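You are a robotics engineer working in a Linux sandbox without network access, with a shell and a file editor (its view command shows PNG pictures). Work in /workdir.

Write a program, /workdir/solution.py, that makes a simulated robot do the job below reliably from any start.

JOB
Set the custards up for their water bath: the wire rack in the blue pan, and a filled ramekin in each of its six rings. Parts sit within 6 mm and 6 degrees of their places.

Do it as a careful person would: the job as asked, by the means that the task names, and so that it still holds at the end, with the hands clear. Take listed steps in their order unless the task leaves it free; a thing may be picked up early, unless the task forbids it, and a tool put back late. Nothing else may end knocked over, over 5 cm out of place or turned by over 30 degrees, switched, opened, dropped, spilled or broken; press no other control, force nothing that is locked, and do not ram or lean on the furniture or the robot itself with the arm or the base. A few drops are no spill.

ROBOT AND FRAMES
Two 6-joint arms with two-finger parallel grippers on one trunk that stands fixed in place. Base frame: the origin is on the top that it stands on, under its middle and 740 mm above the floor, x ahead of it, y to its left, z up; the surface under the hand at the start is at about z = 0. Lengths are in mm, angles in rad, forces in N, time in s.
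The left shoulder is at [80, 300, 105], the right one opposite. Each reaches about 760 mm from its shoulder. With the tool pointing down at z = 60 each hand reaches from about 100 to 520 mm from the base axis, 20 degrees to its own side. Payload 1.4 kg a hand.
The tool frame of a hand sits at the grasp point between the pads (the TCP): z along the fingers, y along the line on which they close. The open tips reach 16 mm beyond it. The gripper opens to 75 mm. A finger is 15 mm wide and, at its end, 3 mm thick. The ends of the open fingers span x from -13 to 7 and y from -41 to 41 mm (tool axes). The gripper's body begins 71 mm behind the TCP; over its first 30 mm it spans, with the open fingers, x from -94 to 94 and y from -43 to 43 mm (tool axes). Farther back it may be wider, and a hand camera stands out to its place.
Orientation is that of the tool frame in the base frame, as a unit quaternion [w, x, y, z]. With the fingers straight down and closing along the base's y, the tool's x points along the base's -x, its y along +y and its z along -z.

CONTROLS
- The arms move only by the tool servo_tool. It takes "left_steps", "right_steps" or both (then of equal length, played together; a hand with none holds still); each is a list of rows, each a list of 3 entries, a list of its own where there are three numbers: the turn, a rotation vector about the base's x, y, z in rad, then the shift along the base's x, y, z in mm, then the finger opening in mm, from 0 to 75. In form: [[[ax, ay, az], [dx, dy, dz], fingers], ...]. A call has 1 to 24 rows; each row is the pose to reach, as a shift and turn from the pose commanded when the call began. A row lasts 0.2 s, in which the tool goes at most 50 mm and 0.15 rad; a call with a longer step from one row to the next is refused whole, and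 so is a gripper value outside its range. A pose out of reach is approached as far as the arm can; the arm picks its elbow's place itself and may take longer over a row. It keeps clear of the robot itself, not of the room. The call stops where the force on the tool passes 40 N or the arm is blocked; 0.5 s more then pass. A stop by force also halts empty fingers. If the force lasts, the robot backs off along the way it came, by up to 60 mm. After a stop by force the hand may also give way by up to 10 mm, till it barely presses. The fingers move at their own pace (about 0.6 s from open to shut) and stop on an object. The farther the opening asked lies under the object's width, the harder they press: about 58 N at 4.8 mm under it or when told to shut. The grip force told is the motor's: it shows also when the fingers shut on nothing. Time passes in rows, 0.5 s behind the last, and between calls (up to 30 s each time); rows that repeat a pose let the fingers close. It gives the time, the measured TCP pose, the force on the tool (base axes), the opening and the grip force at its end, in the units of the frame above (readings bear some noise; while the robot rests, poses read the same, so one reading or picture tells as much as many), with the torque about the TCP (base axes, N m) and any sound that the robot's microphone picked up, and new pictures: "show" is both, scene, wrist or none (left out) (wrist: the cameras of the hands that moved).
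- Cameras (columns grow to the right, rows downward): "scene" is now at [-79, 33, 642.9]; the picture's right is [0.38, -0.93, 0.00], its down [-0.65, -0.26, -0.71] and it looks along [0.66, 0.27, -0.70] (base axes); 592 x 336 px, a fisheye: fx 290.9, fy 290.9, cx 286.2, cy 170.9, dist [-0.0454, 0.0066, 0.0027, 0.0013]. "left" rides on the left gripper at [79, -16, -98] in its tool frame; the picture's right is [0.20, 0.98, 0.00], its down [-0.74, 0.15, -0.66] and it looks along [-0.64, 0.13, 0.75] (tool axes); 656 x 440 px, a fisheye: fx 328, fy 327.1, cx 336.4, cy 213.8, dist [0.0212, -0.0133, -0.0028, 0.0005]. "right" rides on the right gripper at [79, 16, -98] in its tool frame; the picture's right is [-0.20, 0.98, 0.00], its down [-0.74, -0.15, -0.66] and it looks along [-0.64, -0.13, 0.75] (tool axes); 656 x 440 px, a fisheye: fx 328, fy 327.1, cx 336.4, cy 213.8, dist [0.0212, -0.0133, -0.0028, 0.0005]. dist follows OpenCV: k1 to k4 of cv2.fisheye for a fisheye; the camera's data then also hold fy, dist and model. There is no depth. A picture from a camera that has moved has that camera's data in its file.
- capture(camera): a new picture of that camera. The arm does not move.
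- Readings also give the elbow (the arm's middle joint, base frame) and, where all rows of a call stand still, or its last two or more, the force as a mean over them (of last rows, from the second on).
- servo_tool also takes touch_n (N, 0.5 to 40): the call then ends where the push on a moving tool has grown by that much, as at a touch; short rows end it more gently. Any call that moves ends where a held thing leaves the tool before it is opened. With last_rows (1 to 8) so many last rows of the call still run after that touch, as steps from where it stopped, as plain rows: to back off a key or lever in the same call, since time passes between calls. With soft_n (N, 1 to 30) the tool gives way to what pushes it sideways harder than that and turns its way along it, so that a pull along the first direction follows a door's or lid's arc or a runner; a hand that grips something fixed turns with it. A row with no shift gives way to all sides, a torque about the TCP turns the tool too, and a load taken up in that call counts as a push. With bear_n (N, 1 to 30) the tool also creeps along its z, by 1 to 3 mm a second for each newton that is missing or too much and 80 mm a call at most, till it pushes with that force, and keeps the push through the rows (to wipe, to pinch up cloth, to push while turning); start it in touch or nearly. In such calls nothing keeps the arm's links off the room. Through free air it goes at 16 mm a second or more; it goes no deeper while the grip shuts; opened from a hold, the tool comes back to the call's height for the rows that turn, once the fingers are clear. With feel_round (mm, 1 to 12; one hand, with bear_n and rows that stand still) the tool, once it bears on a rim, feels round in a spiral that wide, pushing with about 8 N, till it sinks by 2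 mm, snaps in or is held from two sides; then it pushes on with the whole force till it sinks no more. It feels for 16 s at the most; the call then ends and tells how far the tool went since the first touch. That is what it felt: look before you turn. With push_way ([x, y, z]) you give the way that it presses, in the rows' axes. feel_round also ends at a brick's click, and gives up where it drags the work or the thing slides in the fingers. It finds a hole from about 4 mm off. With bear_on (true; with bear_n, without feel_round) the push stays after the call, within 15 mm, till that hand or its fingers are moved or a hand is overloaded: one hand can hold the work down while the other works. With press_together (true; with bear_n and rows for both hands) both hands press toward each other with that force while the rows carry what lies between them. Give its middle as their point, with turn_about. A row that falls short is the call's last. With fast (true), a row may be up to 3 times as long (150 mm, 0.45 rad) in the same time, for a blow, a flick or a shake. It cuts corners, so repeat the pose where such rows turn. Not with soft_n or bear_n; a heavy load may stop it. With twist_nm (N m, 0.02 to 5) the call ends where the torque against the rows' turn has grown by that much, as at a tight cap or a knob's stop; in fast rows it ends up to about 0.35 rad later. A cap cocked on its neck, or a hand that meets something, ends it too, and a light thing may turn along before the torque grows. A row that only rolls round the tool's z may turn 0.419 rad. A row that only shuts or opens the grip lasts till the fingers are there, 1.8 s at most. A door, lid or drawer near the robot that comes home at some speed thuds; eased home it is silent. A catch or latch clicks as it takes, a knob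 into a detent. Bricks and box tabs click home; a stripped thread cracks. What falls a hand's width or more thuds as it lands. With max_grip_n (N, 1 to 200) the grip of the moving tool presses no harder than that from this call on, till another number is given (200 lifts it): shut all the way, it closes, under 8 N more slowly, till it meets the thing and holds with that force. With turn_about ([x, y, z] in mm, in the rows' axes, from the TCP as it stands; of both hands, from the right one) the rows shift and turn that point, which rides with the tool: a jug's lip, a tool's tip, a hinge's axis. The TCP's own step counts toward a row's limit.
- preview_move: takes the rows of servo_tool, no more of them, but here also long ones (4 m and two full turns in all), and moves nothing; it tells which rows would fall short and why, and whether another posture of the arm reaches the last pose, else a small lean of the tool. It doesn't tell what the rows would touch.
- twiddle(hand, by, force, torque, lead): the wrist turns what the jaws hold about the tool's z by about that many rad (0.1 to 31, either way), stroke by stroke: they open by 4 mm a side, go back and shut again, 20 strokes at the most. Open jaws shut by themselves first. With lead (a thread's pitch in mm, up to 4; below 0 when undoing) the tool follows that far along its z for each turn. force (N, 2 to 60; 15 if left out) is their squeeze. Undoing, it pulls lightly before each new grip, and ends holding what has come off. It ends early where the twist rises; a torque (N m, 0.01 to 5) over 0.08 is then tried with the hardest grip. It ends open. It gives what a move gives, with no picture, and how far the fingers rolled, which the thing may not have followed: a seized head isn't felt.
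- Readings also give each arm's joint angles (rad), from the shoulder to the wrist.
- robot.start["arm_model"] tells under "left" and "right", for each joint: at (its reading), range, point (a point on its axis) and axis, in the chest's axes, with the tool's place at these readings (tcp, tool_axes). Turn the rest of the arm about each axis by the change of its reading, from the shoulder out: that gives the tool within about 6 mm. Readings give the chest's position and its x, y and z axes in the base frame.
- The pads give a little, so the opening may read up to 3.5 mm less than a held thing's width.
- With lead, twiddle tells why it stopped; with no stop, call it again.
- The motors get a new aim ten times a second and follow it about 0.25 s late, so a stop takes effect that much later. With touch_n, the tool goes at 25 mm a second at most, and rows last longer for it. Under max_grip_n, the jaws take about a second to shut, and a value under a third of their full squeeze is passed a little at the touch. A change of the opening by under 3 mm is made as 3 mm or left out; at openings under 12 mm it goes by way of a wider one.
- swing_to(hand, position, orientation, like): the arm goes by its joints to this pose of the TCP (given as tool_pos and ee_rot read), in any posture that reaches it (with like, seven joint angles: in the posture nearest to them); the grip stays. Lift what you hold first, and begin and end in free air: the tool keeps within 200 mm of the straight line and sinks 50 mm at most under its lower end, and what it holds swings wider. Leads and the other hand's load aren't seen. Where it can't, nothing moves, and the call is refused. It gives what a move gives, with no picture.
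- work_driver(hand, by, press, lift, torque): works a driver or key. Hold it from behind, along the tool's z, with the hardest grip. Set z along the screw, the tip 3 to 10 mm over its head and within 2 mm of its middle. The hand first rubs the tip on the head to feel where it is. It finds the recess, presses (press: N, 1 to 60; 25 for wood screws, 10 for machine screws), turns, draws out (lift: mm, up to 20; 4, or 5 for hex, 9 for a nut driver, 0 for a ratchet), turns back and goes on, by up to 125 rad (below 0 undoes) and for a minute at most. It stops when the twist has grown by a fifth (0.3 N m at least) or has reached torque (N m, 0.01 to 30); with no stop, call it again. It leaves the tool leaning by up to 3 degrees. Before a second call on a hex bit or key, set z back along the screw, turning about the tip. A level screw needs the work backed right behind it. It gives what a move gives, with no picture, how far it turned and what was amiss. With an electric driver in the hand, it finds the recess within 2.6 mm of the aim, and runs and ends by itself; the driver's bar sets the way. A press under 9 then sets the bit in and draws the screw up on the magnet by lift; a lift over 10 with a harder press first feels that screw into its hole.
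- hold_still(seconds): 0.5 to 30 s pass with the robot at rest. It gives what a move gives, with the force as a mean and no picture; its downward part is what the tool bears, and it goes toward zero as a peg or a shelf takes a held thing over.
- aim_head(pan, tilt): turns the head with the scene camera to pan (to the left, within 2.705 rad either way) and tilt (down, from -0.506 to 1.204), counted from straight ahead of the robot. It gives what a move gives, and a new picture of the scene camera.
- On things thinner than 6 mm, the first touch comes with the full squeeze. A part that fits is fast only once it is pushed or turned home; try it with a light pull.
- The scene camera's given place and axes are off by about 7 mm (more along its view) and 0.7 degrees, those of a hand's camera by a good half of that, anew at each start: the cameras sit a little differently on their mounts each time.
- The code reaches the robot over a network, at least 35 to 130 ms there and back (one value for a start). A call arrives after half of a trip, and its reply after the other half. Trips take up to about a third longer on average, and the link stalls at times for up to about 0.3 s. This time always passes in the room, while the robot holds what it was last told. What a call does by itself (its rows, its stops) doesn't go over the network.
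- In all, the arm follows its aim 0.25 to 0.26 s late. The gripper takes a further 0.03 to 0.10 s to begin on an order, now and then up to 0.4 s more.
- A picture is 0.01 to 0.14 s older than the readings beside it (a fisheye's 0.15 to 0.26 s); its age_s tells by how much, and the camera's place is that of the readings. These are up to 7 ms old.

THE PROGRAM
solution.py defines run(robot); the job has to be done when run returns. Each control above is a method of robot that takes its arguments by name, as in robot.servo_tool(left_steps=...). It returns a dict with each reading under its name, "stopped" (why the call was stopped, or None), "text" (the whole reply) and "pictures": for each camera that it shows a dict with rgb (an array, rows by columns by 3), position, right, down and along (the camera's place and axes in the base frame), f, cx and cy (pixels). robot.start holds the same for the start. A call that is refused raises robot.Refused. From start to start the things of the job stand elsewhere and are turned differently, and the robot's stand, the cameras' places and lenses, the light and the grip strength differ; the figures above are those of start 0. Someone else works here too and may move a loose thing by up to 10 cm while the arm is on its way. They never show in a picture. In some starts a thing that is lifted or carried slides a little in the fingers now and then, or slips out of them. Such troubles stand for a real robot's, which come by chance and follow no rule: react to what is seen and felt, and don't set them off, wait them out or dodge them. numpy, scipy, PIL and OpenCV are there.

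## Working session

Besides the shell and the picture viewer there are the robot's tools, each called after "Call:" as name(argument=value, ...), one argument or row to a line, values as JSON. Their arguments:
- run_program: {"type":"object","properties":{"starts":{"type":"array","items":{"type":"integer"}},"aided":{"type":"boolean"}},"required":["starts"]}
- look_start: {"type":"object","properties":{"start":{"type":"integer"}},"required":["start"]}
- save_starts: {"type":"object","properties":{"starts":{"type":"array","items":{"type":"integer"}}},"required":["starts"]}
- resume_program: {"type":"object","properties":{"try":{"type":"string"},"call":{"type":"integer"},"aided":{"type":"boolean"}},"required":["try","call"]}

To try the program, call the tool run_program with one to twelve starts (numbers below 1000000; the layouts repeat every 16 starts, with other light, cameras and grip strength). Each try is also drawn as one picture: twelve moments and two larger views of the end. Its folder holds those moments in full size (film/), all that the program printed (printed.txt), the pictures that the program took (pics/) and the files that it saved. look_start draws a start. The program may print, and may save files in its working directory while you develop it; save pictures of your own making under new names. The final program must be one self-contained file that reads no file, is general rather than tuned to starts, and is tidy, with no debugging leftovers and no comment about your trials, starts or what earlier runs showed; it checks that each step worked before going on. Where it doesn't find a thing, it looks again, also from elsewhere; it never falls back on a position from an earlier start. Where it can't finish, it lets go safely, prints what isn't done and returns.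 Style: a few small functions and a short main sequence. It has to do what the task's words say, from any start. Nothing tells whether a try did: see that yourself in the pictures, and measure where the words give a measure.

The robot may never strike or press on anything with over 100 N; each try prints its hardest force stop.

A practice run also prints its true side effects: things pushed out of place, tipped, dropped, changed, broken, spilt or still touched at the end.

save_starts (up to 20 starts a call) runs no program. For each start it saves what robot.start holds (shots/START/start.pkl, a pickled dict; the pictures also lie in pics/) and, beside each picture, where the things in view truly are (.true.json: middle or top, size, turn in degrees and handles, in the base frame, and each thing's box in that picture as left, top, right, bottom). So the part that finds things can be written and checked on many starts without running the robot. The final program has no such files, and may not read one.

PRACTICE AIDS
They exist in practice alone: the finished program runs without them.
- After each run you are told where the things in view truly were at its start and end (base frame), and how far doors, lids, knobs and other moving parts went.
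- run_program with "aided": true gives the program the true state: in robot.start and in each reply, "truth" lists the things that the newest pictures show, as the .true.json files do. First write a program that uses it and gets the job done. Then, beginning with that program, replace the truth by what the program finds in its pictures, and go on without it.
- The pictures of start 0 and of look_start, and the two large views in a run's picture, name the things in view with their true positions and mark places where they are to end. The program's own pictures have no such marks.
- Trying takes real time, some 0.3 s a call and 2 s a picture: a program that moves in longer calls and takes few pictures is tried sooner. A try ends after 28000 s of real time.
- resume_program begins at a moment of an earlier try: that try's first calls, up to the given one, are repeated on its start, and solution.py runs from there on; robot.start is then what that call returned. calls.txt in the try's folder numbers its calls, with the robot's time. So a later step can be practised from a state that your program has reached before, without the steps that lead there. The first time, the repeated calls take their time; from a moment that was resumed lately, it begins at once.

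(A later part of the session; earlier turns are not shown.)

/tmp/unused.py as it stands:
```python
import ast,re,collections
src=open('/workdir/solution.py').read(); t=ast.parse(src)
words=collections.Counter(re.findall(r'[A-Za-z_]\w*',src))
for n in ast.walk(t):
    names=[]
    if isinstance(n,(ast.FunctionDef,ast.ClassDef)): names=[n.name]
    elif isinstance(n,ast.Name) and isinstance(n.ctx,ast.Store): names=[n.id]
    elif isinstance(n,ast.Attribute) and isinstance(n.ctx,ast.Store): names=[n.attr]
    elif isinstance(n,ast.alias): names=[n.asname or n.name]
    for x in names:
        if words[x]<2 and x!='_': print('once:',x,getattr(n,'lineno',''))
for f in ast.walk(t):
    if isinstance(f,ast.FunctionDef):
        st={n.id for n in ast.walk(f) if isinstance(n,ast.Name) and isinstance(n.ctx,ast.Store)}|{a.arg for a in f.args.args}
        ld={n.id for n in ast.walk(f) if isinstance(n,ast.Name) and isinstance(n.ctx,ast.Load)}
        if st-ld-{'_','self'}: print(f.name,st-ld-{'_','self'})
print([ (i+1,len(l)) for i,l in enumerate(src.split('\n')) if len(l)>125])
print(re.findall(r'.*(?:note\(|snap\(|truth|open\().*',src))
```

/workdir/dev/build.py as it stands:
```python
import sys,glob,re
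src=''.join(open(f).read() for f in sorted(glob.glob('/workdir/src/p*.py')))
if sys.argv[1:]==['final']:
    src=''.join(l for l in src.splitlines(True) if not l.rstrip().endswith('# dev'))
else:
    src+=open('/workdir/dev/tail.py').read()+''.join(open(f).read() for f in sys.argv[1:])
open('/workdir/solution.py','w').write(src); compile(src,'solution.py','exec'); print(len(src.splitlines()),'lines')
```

Call:
run_program(
  starts=[169,185,201,146,115,36,125,143,170,171],
  aided=true,
)

```text
start 169: the program ran to its end; ended at 213 s after 126 calls; force stops 0; side effects: none; picture: runs/064_start169/film.png
truly, at the start (base frame, mm): enamel pan middle [386.0, 235.0, 25.0], turned -86.0 degrees; wire rack middle [414.0, 566.0, 47.0], turned 0.0 degrees; filled ramekin middle [154.0, -203.0, 31.0], turned -103.0 degrees; filled ramekin middle [292.0, -192.0, 34.0], turned -127.0 degrees; filled ramekin middle [480.0, -151.0, 34.0], turned -6.0 degrees; filled ramekin middle [129.0, 4.0, 29.0], turned -28.0 degrees; filled ramekin middle [329.0, -27.0, 34.0], turned 4.0 degrees; filled ramekin middle [447.0, -22.0, 34.0], turned 27.0 degrees; bath leaflet middle [623.0, 230.0, 133.0], turned -90.0 degrees; ramekin board middle [331.0, -86.0, 5.0], turned -88.0 degrees
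truly, at the end (base frame, mm): enamel pan middle [386.0, 235.0, 25.0], turned -86.0 degrees; wire rack middle [386.0, 235.0, 51.0], turned -85.0 degrees; filled ramekin middle [154.0, -203.0, 31.0], turned -103.0 degrees; filled ramekin middle [292.0, -192.0, 34.0], turned -127.0 degrees; filled ramekin middle [480.0, -151.0, 34.0], turned -6.0 degrees; filled ramekin middle [129.0, 4.0, 29.0], turned -28.0 degrees; filled ramekin middle [329.0, -27.0, 34.0], turned 4.0 degrees; filled ramekin middle [447.0, -22.0, 34.0], turned 27.0 degrees; ramekin board middle [331.0, -86.0, 5.0], turned -88.0 degrees
Setback: the rack does not sit in the middle of the pan
Not done: no ramekin sits in rings [1, 2, 3, 4, 5, 6].

start 185: the program ran to its end; ended at 220 s after 130 calls; force stops 0; side effects: none; picture: runs/064_start185/film.png
truly, at the start (base frame, mm): enamel pan middle [386.0, 235.0, 25.0], turned -86.0 degrees; wire rack middle [414.0, 566.0, 47.0], turned 0.0 degrees; filled ramekin middle [154.0, -203.0, 31.0], turned -103.0 degrees; filled ramekin middle [292.0, -192.0, 34.0], turned -127.0 degrees; filled ramekin middle [480.0, -151.0, 34.0], turned -6.0 degrees; filled ramekin middle [129.0, 4.0, 29.0], turned -28.0 degrees; filled ramekin middle [329.0, -27.0, 34.0], turned 4.0 degrees; filled ramekin middle [447.0, -22.0, 34.0], turned 27.0 degrees; bath leaflet middle [623.0, 230.0, 133.0], turned -90.0 degrees; ramekin board middle [331.0, -86.0, 5.0], turned -88.0 degrees
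truly, at the end (base frame, mm): enamel pan middle [386.0, 235.0, 25.0], turned -86.0 degrees; wire rack middle [387.0, 234.0, 51.0], turned -85.0 degrees; filled ramekin middle [154.0, -203.0, 31.0], turned -103.0 degrees; filled ramekin middle [292.0, -192.0, 34.0], turned -127.0 degrees; filled ramekin middle [480.0, -151.0, 34.0], turned -6.0 degrees; filled ramekin middle [129.0, 4.0, 29.0], turned -28.0 degrees; filled ramekin middle [329.0, -27.0, 34.0], turned 4.0 degrees; filled ramekin middle [447.0, -22.0, 34.0], turned 27.0 degrees; ramekin board middle [331.0, -86.0, 5.0], turned -88.0 degrees
Setback: the rack does not sit in the middle of the pan
Not done: no ramekin sits in rings [1, 2, 3, 4, 5, 6].

start 201: the program ran to its end; ended at 206 s after 127 calls; force stops 0; side effects: none; picture: runs/064_start201/film.png
truly, at the start (base frame, mm): enamel pan middle [386.0, 235.0, 25.0], turned -86.0 degrees; wire rack middle [414.0, 566.0, 47.0], turned 0.0 degrees; filled ramekin middle [154.0, -203.0, 31.0], turned -103.0 degrees; filled ramekin middle [292.0, -192.0, 34.0], turned -127.0 degrees; filled ramekin middle [480.0, -151.0, 34.0], turned -6.0 degrees; filled ramekin middle [129.0, 4.0, 29.0], turned -28.0 degrees; filled ramekin middle [329.0, -27.0, 34.0], turned 4.0 degrees; filled ramekin middle [447.0, -22.0, 34.0], turned 27.0 degrees; bath leaflet middle [623.0, 230.0, 133.0], turned -90.0 degrees; ramekin board middle [331.0, -86.0, 5.0], turned -88.0 degrees
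truly, at the end (base frame, mm): enamel pan middle [386.0, 235.0, 25.0], turned -86.0 degrees; wire rack middle [385.0, 236.0, 51.0], turned -86.0 degrees; filled ramekin middle [154.0, -203.0, 31.0], turned -103.0 degrees; filled ramekin middle [292.0, -192.0, 34.0], turned -127.0 degrees; filled ramekin middle [480.0, -151.0, 34.0], turned -6.0 degrees; filled ramekin middle [129.0, 4.0, 29.0], turned -28.0 degrees; filled ramekin middle [329.0, -27.0, 34.0], turned 4.0 degrees; filled ramekin middle [447.0, -22.0, 34.0], turned 27.0 degrees; ramekin board middle [331.0, -86.0, 5.0], turned -88.0 degrees
Setback: the rack does not sit in the middle of the pan
Not done: no ramekin sits in rings [1, 2, 3, 4, 5, 6].

start 146: the program ran to its end; ended at 206 s after 127 calls; force stops 0; side effects: none; picture: runs/064_start146/film.png
truly, at the start (base frame, mm): enamel pan middle [369.0, 240.0, 25.0], turned -88.0 degrees; wire rack middle [353.0, 549.0, 47.0], turned 0.0 degrees; filled ramekin middle [165.0, -206.0, 30.0], turned 12.0 degrees; filled ramekin middle [326.0, -152.0, 34.0], turned -75.0 degrees; filled ramekin middle [468.0, -247.0, 30.0], turned 55.0 degrees; filled ramekin middle [188.0, 108.0, 24.0], turned -96.0 degrees; filled ramekin middle [344.0, -35.0, 34.0], turned -6.0 degrees; filled ramekin middle [528.0, -106.0, 30.0], turned -141.0 degrees; bath leaflet middle [630.0, 223.0, 133.0], turned -89.0 degrees; ramekin board middle [335.0, -93.0, 5.0], turned -98.0 degrees
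truly, at the end (base frame, mm): enamel pan middle [369.0, 240.0, 25.0], turned -88.0 degrees; wire rack middle [368.0, 242.0, 51.0], turned -88.0 degrees; filled ramekin middle [165.0, -206.0, 30.0], turned 12.0 degrees; filled ramekin middle [326.0, -152.0, 34.0], turned -75.0 degrees; filled ramekin middle [468.0, -247.0, 30.0], turned 55.0 degrees; filled ramekin middle [188.0, 108.0, 24.0], turned -96.0 degrees; filled ramekin middle [344.0, -35.0, 34.0], turned -6.0 degrees; filled ramekin middle [528.0, -106.0, 30.0], turned -141.0 degrees; ramekin board middle [335.0, -93.0, 5.0], turned -98.0 degrees
Setback: the rack does not sit in the middle of the pan
Not done: no ramekin sits in rings [1, 2, 3, 4, 5, 6].

start 115: the program ran to its end; ended at 207 s after 126 calls; force stops 0; side effects: none; picture: runs/064_start115/film.png
truly, at the start (base frame, mm): enamel pan middle [370.0, 217.0, 25.0], turned -89.0 degrees; wire rack middle [341.0, 539.0, 47.0], turned 5.0 degrees; filled ramekin middle [227.0, -235.0, 30.0], turned -98.0 degrees; filled ramekin middle [338.0, -238.0, 30.0], turned 91.0 degrees; filled ramekin middle [509.0, -221.0, 34.0], turned 65.0 degrees; filled ramekin middle [242.0, -38.0, 34.0], turned -25.0 degrees; filled ramekin middle [360.0, -47.0, 34.0], turned -2.0 degrees; filled ramekin middle [479.0, -55.0, 34.0], turned 21.0 degrees; ramekin board middle [356.0, -106.0, 5.0], turned -94.0 degrees; bath leaflet middle [623.0, 230.0, 133.0], turned -90.0 degrees
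truly, at the end (base frame, mm): enamel pan middle [370.0, 217.0, 25.0], turned -89.0 degrees; wire rack middle [370.0, 217.0, 51.0], turned -89.0 degrees; filled ramekin middle [227.0, -235.0, 30.0], turned -98.0 degrees; filled ramekin middle [338.0, -238.0, 30.0], turned 91.0 degrees; filled ramekin middle [509.0, -221.0, 34.0], turned 65.0 degrees; filled ramekin middle [242.0, -38.0, 34.0], turned -25.0 degrees; filled ramekin middle [360.0, -47.0, 34.0], turned -2.0 degrees; filled ramekin middle [479.0, -55.0, 34.0], turned 21.0 degrees; ramekin board middle [356.0, -106.0, 5.0], turned -94.0 degrees
Setback: the rack does not sit in the middle of the pan
Not done: no ramekin sits in rings [1, 2, 3, 4, 5, 6].

start 36: the program ran to its end; ended at 207 s after 127 calls; force stops 0; side effects: none; picture: runs/064_start36/film.png
truly, at the start (base frame, mm): enamel pan middle [389.0, 224.0, 25.0], turned -90.0 degrees; wire rack middle [344.0, 558.0, 47.0], turned 5.0 degrees; filled ramekin middle [181.0, -256.0, 24.0], turned 100.0 degrees; filled ramekin middle [385.0, -153.0, 34.0], turned -1.0 degrees; filled ramekin middle [539.0, -187.0, 30.0], turned 67.0 degrees; filled ramekin middle [126.0, 8.0, 24.0], turned 7.0 degrees; filled ramekin middle [337.0, -42.0, 34.0], turned 4.0 degrees; filled ramekin middle [494.0, -64.0, 34.0], turned 174.0 degrees; ramekin board middle [339.0, -102.0, 5.0], turned -88.0 degrees; bath leaflet middle [627.0, 212.0, 133.0], turned -91.0 degrees
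truly, at the end (base frame, mm): enamel pan middle [389.0, 224.0, 25.0], turned -90.0 degrees; wire rack middle [390.0, 225.0, 51.0], turned -90.0 degrees; filled ramekin middle [181.0, -256.0, 24.0], turned 100.0 degrees; filled ramekin middle [385.0, -153.0, 34.0], turned -1.0 degrees; filled ramekin middle [539.0, -187.0, 30.0], turned 67.0 degrees; filled ramekin middle [126.0, 8.0, 24.0], turned 7.0 degrees; filled ramekin middle [337.0, -42.0, 34.0], turned 4.0 degrees; filled ramekin middle [494.0, -64.0, 34.0], turned 174.0 degrees; ramekin board middle [339.0, -102.0, 5.0], turned -88.0 degrees
Setback: the rack does not sit in the middle of the pan
Not done: no ramekin sits in rings [1, 2, 3, 4, 5, 6].

start 125: the program ran to its end; ended at 211 s after 128 calls; force stops 0; side effects: none; picture: runs/064_start125/film.png
truly, at the start (base frame, mm): enamel pan middle [368.0, 230.0, 25.0], turned -90.0 degrees; wire rack middle [371.0, 572.0, 47.0], turned -2.0 degrees; filled ramekin middle [155.0, -164.0, 24.0], turned 94.0 degrees; filled ramekin middle [388.0, -151.0, 34.0], turned -70.0 degrees; filled ramekin middle [519.0, -218.0, 32.0], turned -81.0 degrees; filled ramekin middle [259.0, -16.0, 34.0], turned 34.0 degrees; filled ramekin middle [394.0, -32.0, 34.0], turned -1.0 degrees; filled ramekin middle [513.0, -38.0, 34.0], turned 22.0 degrees; bath leaflet middle [599.0, 234.0, 133.0], turned -91.0 degrees; ramekin board middle [391.0, -92.0, 5.0], turned -93.0 degrees
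truly, at the end (base frame, mm): enamel pan middle [368.0, 230.0, 25.0], turned -90.0 degrees; wire rack middle [369.0, 227.0, 51.0], turned -90.0 degrees; filled ramekin middle [155.0, -164.0, 24.0], turned 94.0 degrees; filled ramekin middle [388.0, -151.0, 34.0], turned -70.0 degrees; filled ramekin middle [519.0, -218.0, 32.0], turned -81.0 degrees; filled ramekin middle [259.0, -16.0, 34.0], turned 34.0 degrees; filled ramekin middle [394.0, -32.0, 34.0], turned -1.0 degrees; filled ramekin middle [513.0, -38.0, 34.0], turned 22.0 degrees; ramekin board middle [391.0, -92.0, 5.0], turned -93.0 degrees; bath leaflet middle [599.0, 234.0, 133.0], turned -91.0 degrees
Setback: the rack does not sit in the middle of the pan
Not done: no ramekin sits in rings [1, 2, 3, 4, 5, 6].

start 143: the program ran to its end; ended at 254 s after 150 calls; force stops 0; side effects: none; picture: runs/064_start143/film.png
truly, at the start (base frame, mm): enamel pan middle [377.0, 248.0, 25.0], turned -92.0 degrees; wire rack middle [370.0, 565.0, 47.0], turned 2.0 degrees; filled ramekin middle [228.0, -181.0, 34.0], turned -84.0 degrees; filled ramekin middle [383.0, -180.0, 34.0], turned -66.0 degrees; filled ramekin middle [530.0, -181.0, 31.0], turned -84.0 degrees; filled ramekin middle [123.0, -24.0, 24.0], turned 88.0 degrees; filled ramekin middle [333.0, -49.0, 34.0], turned 8.0 degrees; filled ramekin middle [451.0, -36.0, 34.0], turned 31.0 degrees; ramekin board middle [340.0, -108.0, 5.0], turned -84.0 degrees; bath leaflet middle [627.0, 219.0, 133.0], turned -89.0 degrees
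truly, at the end (base frame, mm): enamel pan middle [377.0, 248.0, 25.0], turned -92.0 degrees; wire rack middle [375.0, 248.0, 51.0], turned -92.0 degrees; filled ramekin middle [228.0, -181.0, 34.0], turned -84.0 degrees; filled ramekin middle [383.0, -180.0, 34.0], turned -66.0 degrees; filled ramekin middle [530.0, -181.0, 31.0], turned -84.0 degrees; filled ramekin middle [123.0, -24.0, 24.0], turned 88.0 degrees; filled ramekin middle [333.0, -49.0, 34.0], turned 8.0 degrees; filled ramekin middle [451.0, -36.0, 34.0], turned 31.0 degrees; ramekin board middle [340.0, -108.0, 5.0], turned -84.0 degrees
Setback: the rack does not sit in the middle of the pan
Setback: stopped in row 7 (left hand): the held thing left the tool; the commanded pose is now the measured one
Not done: no ramekin sits in rings [1, 2, 3, 4, 5, 6].

start 170: the program ran to its end; ended at 211 s after 125 calls; force stops 0; side effects: none; picture: runs/064_start170/film.png
truly, at the start (base frame, mm): enamel pan middle [373.0, 244.0, 25.0], turned -95.0 degrees; wire rack middle [340.0, 570.0, 47.0], turned -8.0 degrees; filled ramekin middle [163.0, -135.0, 32.0], turned 86.0 degrees; filled ramekin middle [340.0, -150.0, 34.0], turned -64.0 degrees; filled ramekin middle [499.0, -212.0, 30.0], turned 144.0 degrees; filled ramekin middle [140.0, 11.0, 30.0], turned 41.0 degrees; filled ramekin middle [335.0, -31.0, 34.0], turned 5.0 degrees; filled ramekin middle [524.0, -53.0, 30.0], turned 150.0 degrees; bath leaflet middle [623.0, 230.0, 133.0], turned -90.0 degrees; ramekin board middle [338.0, -90.0, 5.0], turned -87.0 degrees
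truly, at the end (base frame, mm): enamel pan middle [373.0, 244.0, 25.0], turned -95.0 degrees; wire rack middle [371.0, 244.0, 51.0], turned -95.0 degrees; filled ramekin middle [163.0, -135.0, 32.0], turned 86.0 degrees; filled ramekin middle [340.0, -150.0, 34.0], turned -64.0 degrees; filled ramekin middle [499.0, -212.0, 30.0], turned 144.0 degrees; filled ramekin middle [140.0, 11.0, 30.0], turned 41.0 degrees; filled ramekin middle [335.0, -31.0, 34.0], turned 5.0 degrees; filled ramekin middle [524.0, -53.0, 30.0], turned 150.0 degrees; ramekin board middle [338.0, -90.0, 5.0], turned -87.0 degrees
Setback: the rack does not sit in the middle of the pan
Not done: no ramekin sits in rings [1, 2, 3, 4, 5, 6].

start 171: the program ran to its end; ended at 206 s after 127 calls; force stops 0; side effects: none; picture: runs/064_start171/film.png
truly, at the start (base frame, mm): enamel pan middle [338.0, 166.0, 25.0], turned -88.0 degrees; wire rack middle [299.0, 530.0, 47.0], turned -5.0 degrees; filled ramekin middle [163.0, -94.0, 34.0], turned -92.0 degrees; filled ramekin middle [318.0, -204.0, 34.0], turned -67.0 degrees; filled ramekin middle [490.0, -236.0, 33.0], turned 177.0 degrees; filled ramekin middle [133.0, 44.0, 24.0], turned 116.0 degrees; filled ramekin middle [318.0, -86.0, 34.0], turned 2.0 degrees; filled ramekin middle [453.0, -113.0, 34.0], turned -163.0 degrees; ramekin board middle [318.0, -145.0, 5.0], turned -90.0 degrees; bath leaflet middle [573.0, 180.0, 133.0], turned -90.0 degrees
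truly, at the end (base frame, mm): enamel pan middle [338.0, 166.0, 25.0], turned -88.0 degrees; wire rack middle [336.0, 164.0, 51.0], turned -88.0 degrees; filled ramekin middle [163.0, -94.0, 34.0], turned -92.0 degrees; filled ramekin middle [318.0, -204.0, 34.0], turned -67.0 degrees; filled ramekin middle [490.0, -236.0, 33.0], turned 177.0 degrees; filled ramekin middle [133.0, 44.0, 24.0], turned 116.0 degrees; filled ramekin middle [318.0, -86.0, 34.0], turned 2.0 degrees; filled ramekin middle [453.0, -113.0, 34.0], turned -163.0 degrees; ramekin board middle [318.0, -145.0, 5.0], turned -90.0 degrees; bath leaflet middle [573.0, 180.0, 133.0], turned -90.0 degrees
Setback: the rack does not sit in the middle of the pan
Not done: no ramekin sits in rings [1, 2, 3, 4, 5, 6].
```

```bash
cd /workdir; for r in runs/064*; do echo $r $(grep "RACK MISS\|WORST" $r/log.txt | sed 's/RACK MISS [0-9.]* \[ *[-0-9.]* *[-0-9.]* *\([-0-9.]*\) *\([-0-9.]*\) *\([-0-9.]*\).*/(\1 \2 \3)/; s/WORST//'); done
```

```text
runs/064_start115 (0.3 4.4 -2.) 5.4 (0.3 4.4 -2.2) 5.57 (0.2 1.5 -0.4) 2.08
runs/064_start125 (0. -2. -1.1) 2.39 (0.1 -2.3 -1.1) 2.79 (-0.3 1.1 -2.4) 3.16
runs/064_start143 (0. 1.5 -1.5) 2.19 (0.1 1.4 -1.7) 2.43 (-1.1 -1.8 2.6) 5.27 (0.1 -1.6 0.) 1.88
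runs/064_start146 (0.3 3.2 0.4) 3.7 (0.2 2.9 0.5) 3.35 (0.3 0.4 1.7) 2.23
runs/064_start169 (0.9 4.5 -0.2) 6.4 (0.9 4.3 -0.3) 6.22 (0.8 1.7 0.6) 3.49
runs/064_start170 (-0.2 0.2 -1.9) 2.2 (-0.1 0.1 -2.) 2.13 (0.2 -1.2 0.7) 1.69
runs/064_start171 (-0.2 1.1 -0.2) 1.46 (-0. 1.4 -0.1) 1.4 (0.4 -1.2 -1.8) 3.05
runs/064_start185 (0.1 2.5 1.5) 3.25 (0.1 2.4 1.5) 3.06 (-0. 1.7 -0.9) 1.98
runs/064_start201 (0. 0.8 1.7) 1.95 (-0. 0.6 1.7) 1.84 (-0.2 -0.9 1.2) 2.02
runs/064_start36 (0.4 5. -0.7) 5.8 (0.4 4.9 -0.7) 5.75 (0.4 2. 0.7) 2.84
```

```bash
cd /workdir; rm -rf /tmp/src_065; cp -r src /tmp/src_065; python3 dev/build.py final; python3 /tmp/unused.py; cp solution.py /tmp/final_v4.py
```

```text
1346 lines
once: run 1337
custard_probe {'width'}
china_probe {'width'}
finger_probe {'width'}
rack_outline {'eye'}
[]
[]
```

Call:
run_program(
  starts=[40007,40008,40009,40010,40011,40012,40013,40014,40015,40016,40017,40018],
)

```text
start 40007: the program ran to its end; ended at 933 s after 611 calls; force stops 0; side effects: none; picture: runs/065_start40007/film.png
truly, at the start (base frame, mm): enamel pan middle [329.0, 200.0, 25.0], turned -87.0 degrees; wire rack middle [328.0, 522.0, 47.0], turned 3.0 degrees; filled ramekin middle [210.0, -229.0, 34.0], turned 158.0 degrees; filled ramekin middle [343.0, -223.0, 34.0], turned 165.0 degrees; filled ramekin middle [465.0, -261.0, 34.0], turned -111.0 degrees; filled ramekin middle [227.0, -79.0, 34.0], turned -28.0 degrees; filled ramekin middle [345.0, -93.0, 34.0], turned -5.0 degrees; filled ramekin middle [463.0, -107.0, 34.0], turned 18.0 degrees; ramekin board middle [338.0, -152.0, 5.0], turned -97.0 degrees; bath leaflet middle [573.0, 180.0, 133.0], turned -90.0 degrees
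truly, at the end (base frame, mm): enamel pan middle [329.0, 200.0, 25.0], turned -87.0 degrees; wire rack middle [330.0, 200.0, 51.0], turned -87.0 degrees; filled ramekin middle [390.0, 95.0, 37.0], turned -138.0 degrees; filled ramekin middle [276.0, 196.0, 37.0], turned -104.0 degrees; filled ramekin middle [284.0, 88.0, 37.0], turned -9.0 degrees; filled ramekin middle [378.0, 311.0, 37.0], turned 57.0 degrees; filled ramekin middle [385.0, 203.0, 37.0], turned 80.0 degrees; filled ramekin middle [270.0, 306.0, 37.0], turned -155.0 degrees; ramekin board middle [338.0, -152.0, 5.0], turned -97.0 degrees; bath leaflet middle [573.0, 180.0, 133.0], turned -90.0 degrees
The rack and all six ramekins are set.

start 40008: the program ran to its end; ended at 846 s after 584 calls; force stops 0; side effects: none; picture: runs/065_start40008/film.png
truly, at the start (base frame, mm): enamel pan middle [372.0, 227.0, 25.0], turned -89.0 degrees; wire rack middle [383.0, 575.0, 47.0], turned -1.0 degrees; filled ramekin middle [155.0, -192.0, 31.0], turned -168.0 degrees; filled ramekin middle [408.0, -235.0, 31.0], turned 175.0 degrees; filled ramekin middle [534.0, -227.0, 29.0], turned -128.0 degrees; filled ramekin middle [219.0, -52.0, 34.0], turned -21.0 degrees; filled ramekin middle [338.0, -52.0, 34.0], turned 2.0 degrees; filled ramekin middle [544.0, -68.0, 24.0], turned -13.0 degrees; bath leaflet middle [609.0, 232.0, 133.0], turned -88.0 degrees; ramekin board middle [338.0, -111.0, 5.0], turned -90.0 degrees
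truly, at the end (base frame, mm): enamel pan middle [296.0, 264.0, 25.0], turned -89.0 degrees; wire rack middle [297.0, 264.0, 51.0], turned -89.0 degrees; filled ramekin middle [353.0, 158.0, 37.0], turned -29.0 degrees; filled ramekin middle [243.0, 262.0, 37.0], turned -92.0 degrees; filled ramekin middle [245.0, 155.0, 37.0], turned -16.0 degrees; filled ramekin middle [348.0, 374.0, 37.0], turned 63.0 degrees; filled ramekin middle [353.0, 266.0, 37.0], turned 67.0 degrees; filled ramekin middle [241.0, 371.0, 37.0], turned -117.0 degrees; ramekin board middle [338.0, -111.0, 5.0], turned -90.0 degrees; bath leaflet middle [609.0, 232.0, 133.0], turned -88.0 degrees
The rack and all six ramekins are set.

start 40009: the program ran to its end; ended at 916 s after 597 calls; force stops 0; side effects: none; picture: runs/065_start40009/film.png
truly, at the start (base frame, mm): enamel pan middle [386.0, 235.0, 25.0], turned -86.0 degrees; wire rack middle [414.0, 566.0, 47.0], turned 0.0 degrees; filled ramekin middle [154.0, -203.0, 31.0], turned -103.0 degrees; filled ramekin middle [292.0, -192.0, 34.0], turned -127.0 degrees; filled ramekin middle [480.0, -151.0, 34.0], turned -6.0 degrees; filled ramekin middle [129.0, 4.0, 29.0], turned -28.0 degrees; filled ramekin middle [329.0, -27.0, 34.0], turned 4.0 degrees; filled ramekin middle [447.0, -22.0, 34.0], turned 27.0 degrees; bath leaflet middle [623.0, 230.0, 133.0], turned -90.0 degrees; ramekin board middle [331.0, -86.0, 5.0], turned -88.0 degrees
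truly, at the end (base frame, mm): enamel pan middle [386.0, 235.0, 25.0], turned -86.0 degrees; wire rack middle [388.0, 235.0, 51.0], turned -86.0 degrees; filled ramekin middle [327.0, 339.0, 37.0], turned 27.0 degrees; filled ramekin middle [334.0, 231.0, 37.0], turned -35.0 degrees; filled ramekin middle [344.0, 123.0, 37.0], turned 90.0 degrees; filled ramekin middle [435.0, 347.0, 37.0], turned 148.0 degrees; filled ramekin middle [444.0, 239.0, 37.0], turned 48.0 degrees; filled ramekin middle [451.0, 129.0, 37.0], turned 114.0 degrees; ramekin board middle [331.0, -86.0, 5.0], turned -88.0 degrees
The rack and all six ramekins are set.

start 40010: the program ran to its end; ended at 850 s after 533 calls; force stops 0; side effects: none; picture: runs/065_start40010/film.png
truly, at the start (base frame, mm): enamel pan middle [373.0, 244.0, 25.0], turned -95.0 degrees; wire rack middle [340.0, 570.0, 47.0], turned -8.0 degrees; filled ramekin middle [163.0, -135.0, 32.0], turned 86.0 degrees; filled ramekin middle [340.0, -150.0, 34.0], turned -64.0 degrees; filled ramekin middle [499.0, -212.0, 30.0], turned 144.0 degrees; filled ramekin middle [140.0, 11.0, 30.0], turned 41.0 degrees; filled ramekin middle [335.0, -31.0, 34.0], turned 5.0 degrees; filled ramekin middle [524.0, -53.0, 30.0], turned 150.0 degrees; bath leaflet middle [623.0, 230.0, 133.0], turned -90.0 degrees; ramekin board middle [338.0, -90.0, 5.0], turned -87.0 degrees
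truly, at the end (base frame, mm): enamel pan middle [373.0, 244.0, 25.0], turned -95.0 degrees; wire rack middle [373.0, 243.0, 51.0], turned -94.0 degrees; filled ramekin middle [419.0, 131.0, 37.0], turned -163.0 degrees; filled ramekin middle [327.0, 355.0, 37.0], turned 114.0 degrees; filled ramekin middle [311.0, 139.0, 37.0], turned -127.0 degrees; filled ramekin middle [435.0, 346.0, 37.0], turned -162.0 degrees; filled ramekin middle [427.0, 239.0, 37.0], turned 60.0 degrees; filled ramekin middle [320.0, 248.0, 37.0], turned -51.0 degrees; ramekin board middle [338.0, -90.0, 5.0], turned -87.0 degrees
The rack and all six ramekins are set.

start 40011: the program ran to its end; ended at 887 s after 584 calls; force stops 0; side effects: none; picture: runs/065_start40011/film.png
truly, at the start (base frame, mm): enamel pan middle [338.0, 166.0, 25.0], turned -88.0 degrees; wire rack middle [299.0, 530.0, 47.0], turned -5.0 degrees; filled ramekin middle [163.0, -94.0, 34.0], turned -92.0 degrees; filled ramekin middle [318.0, -204.0, 34.0], turned -67.0 degrees; filled ramekin middle [490.0, -236.0, 33.0], turned 177.0 degrees; filled ramekin middle [133.0, 44.0, 24.0], turned 116.0 degrees; filled ramekin middle [318.0, -86.0, 34.0], turned 2.0 degrees; filled ramekin middle [453.0, -113.0, 34.0], turned -163.0 degrees; ramekin board middle [318.0, -145.0, 5.0], turned -90.0 degrees; bath leaflet middle [573.0, 180.0, 133.0], turned -90.0 degrees
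truly, at the end (base frame, mm): enamel pan middle [338.0, 166.0, 25.0], turned -88.0 degrees; wire rack middle [338.0, 165.0, 51.0], turned -89.0 degrees; filled ramekin middle [391.0, 167.0, 37.0], turned -54.0 degrees; filled ramekin middle [281.0, 273.0, 37.0], turned 97.0 degrees; filled ramekin middle [286.0, 56.0, 37.0], turned -74.0 degrees; filled ramekin middle [389.0, 274.0, 37.0], turned -114.0 degrees; filled ramekin middle [395.0, 59.0, 37.0], turned 78.0 degrees; filled ramekin middle [283.0, 165.0, 37.0], turned -57.0 degrees; ramekin board middle [318.0, -145.0, 5.0], turned -90.0 degrees; bath leaflet middle [573.0, 180.0, 133.0], turned -90.0 degrees
The rack and all six ramekins are set.

start 40012: the program ran to its end; ended at 883 s after 601 calls; force stops 0; side effects: none; picture: runs/065_start40012/film.png
truly, at the start (base frame, mm): enamel pan middle [374.0, 209.0, 25.0], turned -90.0 degrees; wire rack middle [362.0, 578.0, 47.0], turned -1.0 degrees; filled ramekin middle [192.0, -230.0, 30.0], turned -34.0 degrees; filled ramekin middle [364.0, -245.0, 24.0], turned -92.0 degrees; filled ramekin middle [474.0, -187.0, 34.0], turned -178.0 degrees; filled ramekin middle [232.0, -34.0, 34.0], turned -21.0 degrees; filled ramekin middle [351.0, -34.0, 34.0], turned 2.0 degrees; filled ramekin middle [469.0, -33.0, 34.0], turned 25.0 degrees; bath leaflet middle [623.0, 230.0, 133.0], turned -90.0 degrees; ramekin board middle [351.0, -93.0, 5.0], turned -90.0 degrees
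truly, at the end (base frame, mm): enamel pan middle [374.0, 209.0, 25.0], turned -90.0 degrees; wire rack middle [374.0, 210.0, 51.0], turned -90.0 degrees; filled ramekin middle [320.0, 319.0, 37.0], turned 88.0 degrees; filled ramekin middle [319.0, 211.0, 37.0], turned 54.0 degrees; filled ramekin middle [319.0, 102.0, 37.0], turned -87.0 degrees; filled ramekin middle [429.0, 317.0, 37.0], turned 46.0 degrees; filled ramekin middle [429.0, 211.0, 37.0], turned 68.0 degrees; filled ramekin middle [428.0, 103.0, 37.0], turned -164.0 degrees; ramekin board middle [351.0, -93.0, 5.0], turned -90.0 degrees
Setback: the rack has been moved
The rack and all six ramekins are set.

start 40013: the program ran to its end; ended at 901 s after 611 calls; force stops 0; side effects: none; picture: runs/065_start40013/film.png
truly, at the start (base frame, mm): enamel pan middle [368.0, 230.0, 25.0], turned -90.0 degrees; wire rack middle [371.0, 572.0, 47.0], turned -2.0 degrees; filled ramekin middle [155.0, -164.0, 24.0], turned 94.0 degrees; filled ramekin middle [388.0, -151.0, 34.0], turned -70.0 degrees; filled ramekin middle [519.0, -218.0, 32.0], turned -81.0 degrees; filled ramekin middle [259.0, -16.0, 34.0], turned 34.0 degrees; filled ramekin middle [394.0, -32.0, 34.0], turned -1.0 degrees; filled ramekin middle [513.0, -38.0, 34.0], turned 22.0 degrees; bath leaflet middle [599.0, 234.0, 133.0], turned -91.0 degrees; ramekin board middle [391.0, -92.0, 5.0], turned -93.0 degrees
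truly, at the end (base frame, mm): enamel pan middle [368.0, 230.0, 25.0], turned -90.0 degrees; wire rack middle [366.0, 229.0, 51.0], turned -90.0 degrees; filled ramekin middle [422.0, 121.0, 37.0], turned -172.0 degrees; filled ramekin middle [312.0, 338.0, 37.0], turned 108.0 degrees; filled ramekin middle [311.0, 121.0, 37.0], turned 19.0 degrees; filled ramekin middle [420.0, 336.0, 37.0], turned 98.0 degrees; filled ramekin middle [420.0, 230.0, 37.0], turned 141.0 degrees; filled ramekin middle [311.0, 228.0, 37.0], turned 109.0 degrees; ramekin board middle [391.0, -92.0, 5.0], turned -93.0 degrees; bath leaflet middle [599.0, 234.0, 133.0], turned -91.0 degrees
The rack and all six ramekins are set.

start 40014: the program ran to its end; ended at 965 s after 640 calls; force stops 0; side effects: none; picture: runs/065_start40014/film.png
truly, at the start (base frame, mm): enamel pan middle [376.0, 243.0, 25.0], turned -89.0 degrees; wire rack middle [346.0, 551.0, 47.0], turned 5.0 degrees; filled ramekin middle [302.0, -207.0, 34.0], turned 145.0 degrees; filled ramekin middle [433.0, -197.0, 34.0], turned 9.0 degrees; filled ramekin middle [589.0, -175.0, 30.0], turned -179.0 degrees; filled ramekin middle [206.0, -15.0, 30.0], turned 62.0 degrees; filled ramekin middle [397.0, -46.0, 34.0], turned 4.0 degrees; filled ramekin middle [599.0, -66.0, 24.0], turned -10.0 degrees; ramekin board middle [398.0, -105.0, 5.0], turned -88.0 degrees; bath leaflet middle [631.0, 242.0, 133.0], turned -91.0 degrees
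truly, at the end (base frame, mm): enamel pan middle [376.0, 243.0, 25.0], turned -89.0 degrees; wire rack middle [378.0, 244.0, 51.0], turned -89.0 degrees; filled ramekin middle [434.0, 136.0, 37.0], turned -113.0 degrees; filled ramekin middle [323.0, 351.0, 37.0], turned 159.0 degrees; filled ramekin middle [326.0, 136.0, 37.0], turned -82.0 degrees; filled ramekin middle [431.0, 353.0, 37.0], turned 153.0 degrees; filled ramekin middle [433.0, 245.0, 37.0], turned 116.0 degrees; filled ramekin middle [324.0, 245.0, 37.0], turned 137.0 degrees; ramekin board middle [398.0, -105.0, 5.0], turned -88.0 degrees
Setback: stopped in row 10 (right hand): the held thing left the tool; the commanded pose is now the measured one
The rack and all six ramekins are set.

start 40015: the program ran to its end; ended at 1098 s after 697 calls; force stops 0; side effects: none; picture: runs/065_start40015/film.png
truly, at the start (base frame, mm): enamel pan middle [377.0, 248.0, 25.0], turned -92.0 degrees; wire rack middle [370.0, 565.0, 47.0], turned 2.0 degrees; filled ramekin middle [228.0, -181.0, 34.0], turned -84.0 degrees; filled ramekin middle [383.0, -180.0, 34.0], turned -66.0 degrees; filled ramekin middle [530.0, -181.0, 31.0], turned -84.0 degrees; filled ramekin middle [123.0, -24.0, 24.0], turned 88.0 degrees; filled ramekin middle [333.0, -49.0, 34.0], turned 8.0 degrees; filled ramekin middle [451.0, -36.0, 34.0], turned 31.0 degrees; ramekin board middle [340.0, -108.0, 5.0], turned -84.0 degrees; bath leaflet middle [627.0, 219.0, 133.0], turned -89.0 degrees
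truly, at the end (base frame, mm): enamel pan middle [377.0, 248.0, 25.0], turned -92.0 degrees; wire rack middle [376.0, 248.0, 51.0], turned -92.0 degrees; filled ramekin middle [425.0, 137.0, 37.0], turned -15.0 degrees; filled ramekin middle [325.0, 358.0, 37.0], turned 119.0 degrees; filled ramekin middle [322.0, 250.0, 37.0], turned 8.0 degrees; filled ramekin middle [433.0, 353.0, 37.0], turned -93.0 degrees; filled ramekin middle [431.0, 246.0, 37.0], turned 69.0 degrees; filled ramekin middle [318.0, 141.0, 37.0], turned 94.0 degrees; ramekin board middle [340.0, -108.0, 5.0], turned -84.0 degrees
Setback: the rack does not sit in the middle of the pan
The rack and all six ramekins are set.

start 40016: the program ran to its end; ended at 938 s after 623 calls; force stops 0; side effects: none; picture: runs/065_start40016/film.png
truly, at the start (base frame, mm): enamel pan middle [395.0, 216.0, 25.0], turned -91.0 degrees; wire rack middle [358.0, 568.0, 47.0], turned -3.0 degrees; filled ramekin middle [194.0, -211.0, 31.0], turned -54.0 degrees; filled ramekin middle [355.0, -171.0, 34.0], turned -76.0 degrees; filled ramekin middle [472.0, -189.0, 34.0], turned -53.0 degrees; filled ramekin middle [174.0, 28.0, 24.0], turned -96.0 degrees; filled ramekin middle [373.0, -53.0, 34.0], turned -7.0 degrees; filled ramekin middle [491.0, -72.0, 34.0], turned 16.0 degrees; ramekin board middle [364.0, -112.0, 5.0], turned -99.0 degrees; bath leaflet middle [623.0, 230.0, 133.0], turned -90.0 degrees
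truly, at the end (base frame, mm): enamel pan middle [395.0, 216.0, 25.0], turned -91.0 degrees; wire rack middle [396.0, 216.0, 51.0], turned -91.0 degrees; filled ramekin middle [448.0, 107.0, 37.0], turned 62.0 degrees; filled ramekin middle [346.0, 326.0, 37.0], turned 96.0 degrees; filled ramekin middle [337.0, 111.0, 37.0], turned 28.0 degrees; filled ramekin middle [452.0, 323.0, 37.0], turned -24.0 degrees; filled ramekin middle [450.0, 216.0, 37.0], turned 133.0 degrees; filled ramekin middle [341.0, 217.0, 37.0], turned 132.0 degrees; ramekin board middle [364.0, -112.0, 5.0], turned -99.0 degrees
The rack and all six ramekins are set.

start 40017: the program ran to its end; ended at 902 s after 618 calls; force stops 0; side effects: none; picture: runs/065_start40017/film.png
truly, at the start (base frame, mm): enamel pan middle [376.0, 221.0, 25.0], turned -89.0 degrees; wire rack middle [354.0, 580.0, 47.0], turned -5.0 degrees; filled ramekin middle [211.0, -231.0, 24.0], turned -176.0 degrees; filled ramekin middle [345.0, -165.0, 34.0], turned -75.0 degrees; filled ramekin middle [537.0, -241.0, 29.0], turned 157.0 degrees; filled ramekin middle [178.0, 101.0, 24.0], turned 7.0 degrees; filled ramekin middle [361.0, -47.0, 34.0], turned -6.0 degrees; filled ramekin middle [479.0, -64.0, 34.0], turned 17.0 degrees; ramekin board middle [353.0, -106.0, 5.0], turned -98.0 degrees; bath leaflet middle [623.0, 230.0, 133.0], turned -90.0 degrees
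truly, at the end (base frame, mm): enamel pan middle [376.0, 221.0, 25.0], turned -89.0 degrees; wire rack middle [375.0, 222.0, 51.0], turned -90.0 degrees; filled ramekin middle [321.0, 330.0, 37.0], turned -28.0 degrees; filled ramekin middle [431.0, 114.0, 37.0], turned 78.0 degrees; filled ramekin middle [322.0, 113.0, 37.0], turned -65.0 degrees; filled ramekin middle [429.0, 329.0, 37.0], turned 73.0 degrees; filled ramekin middle [429.0, 223.0, 37.0], turned 59.0 degrees; filled ramekin middle [322.0, 220.0, 37.0], turned 100.0 degrees; ramekin board middle [353.0, -106.0, 5.0], turned -98.0 degrees
The rack and all six ramekins are set.

start 40018: the program ran to its end; ended at 955 s after 614 calls; force stops 0; side effects: none; picture: runs/065_start40018/film.png
truly, at the start (base frame, mm): enamel pan middle [369.0, 240.0, 25.0], turned -88.0 degrees; wire rack middle [353.0, 549.0, 47.0], turned 0.0 degrees; filled ramekin middle [165.0, -206.0, 30.0], turned 12.0 degrees; filled ramekin middle [326.0, -152.0, 34.0], turned -75.0 degrees; filled ramekin middle [468.0, -247.0, 30.0], turned 55.0 degrees; filled ramekin middle [188.0, 108.0, 24.0], turned -96.0 degrees; filled ramekin middle [344.0, -35.0, 34.0], turned -6.0 degrees; filled ramekin middle [528.0, -106.0, 30.0], turned -141.0 degrees; bath leaflet middle [630.0, 223.0, 133.0], turned -89.0 degrees; ramekin board middle [335.0, -93.0, 5.0], turned -98.0 degrees
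truly, at the end (base frame, mm): enamel pan middle [369.0, 240.0, 25.0], turned -88.0 degrees; wire rack middle [370.0, 241.0, 51.0], turned -88.0 degrees; filled ramekin middle [427.0, 135.0, 37.0], turned 153.0 degrees; filled ramekin middle [316.0, 348.0, 37.0], turned 96.0 degrees; filled ramekin middle [320.0, 131.0, 37.0], turned 159.0 degrees; filled ramekin middle [422.0, 350.0, 37.0], turned -32.0 degrees; filled ramekin middle [425.0, 242.0, 37.0], turned 71.0 degrees; filled ramekin middle [316.0, 240.0, 37.0], turned 2.0 degrees; ramekin board middle [335.0, -93.0, 5.0], turned -98.0 degrees
Setback: stopped in row 7 (right hand): the held thing left the tool; the commanded pose is now the measured one
Setback: the ramekin has been moved
The rack and all six ramekins are set.
```

```bash
cd /workdir; cmp solution.py /tmp/final_v4.py && echo same; wc solution.py; ls; ls -d */ | head -50
```

```text
same
 1346  7768 60270 solution.py
dev
pics
runs
shots
solution.py
src
start0
tab.py
dev/
pics/
runs/
shots/
src/
start0/
```

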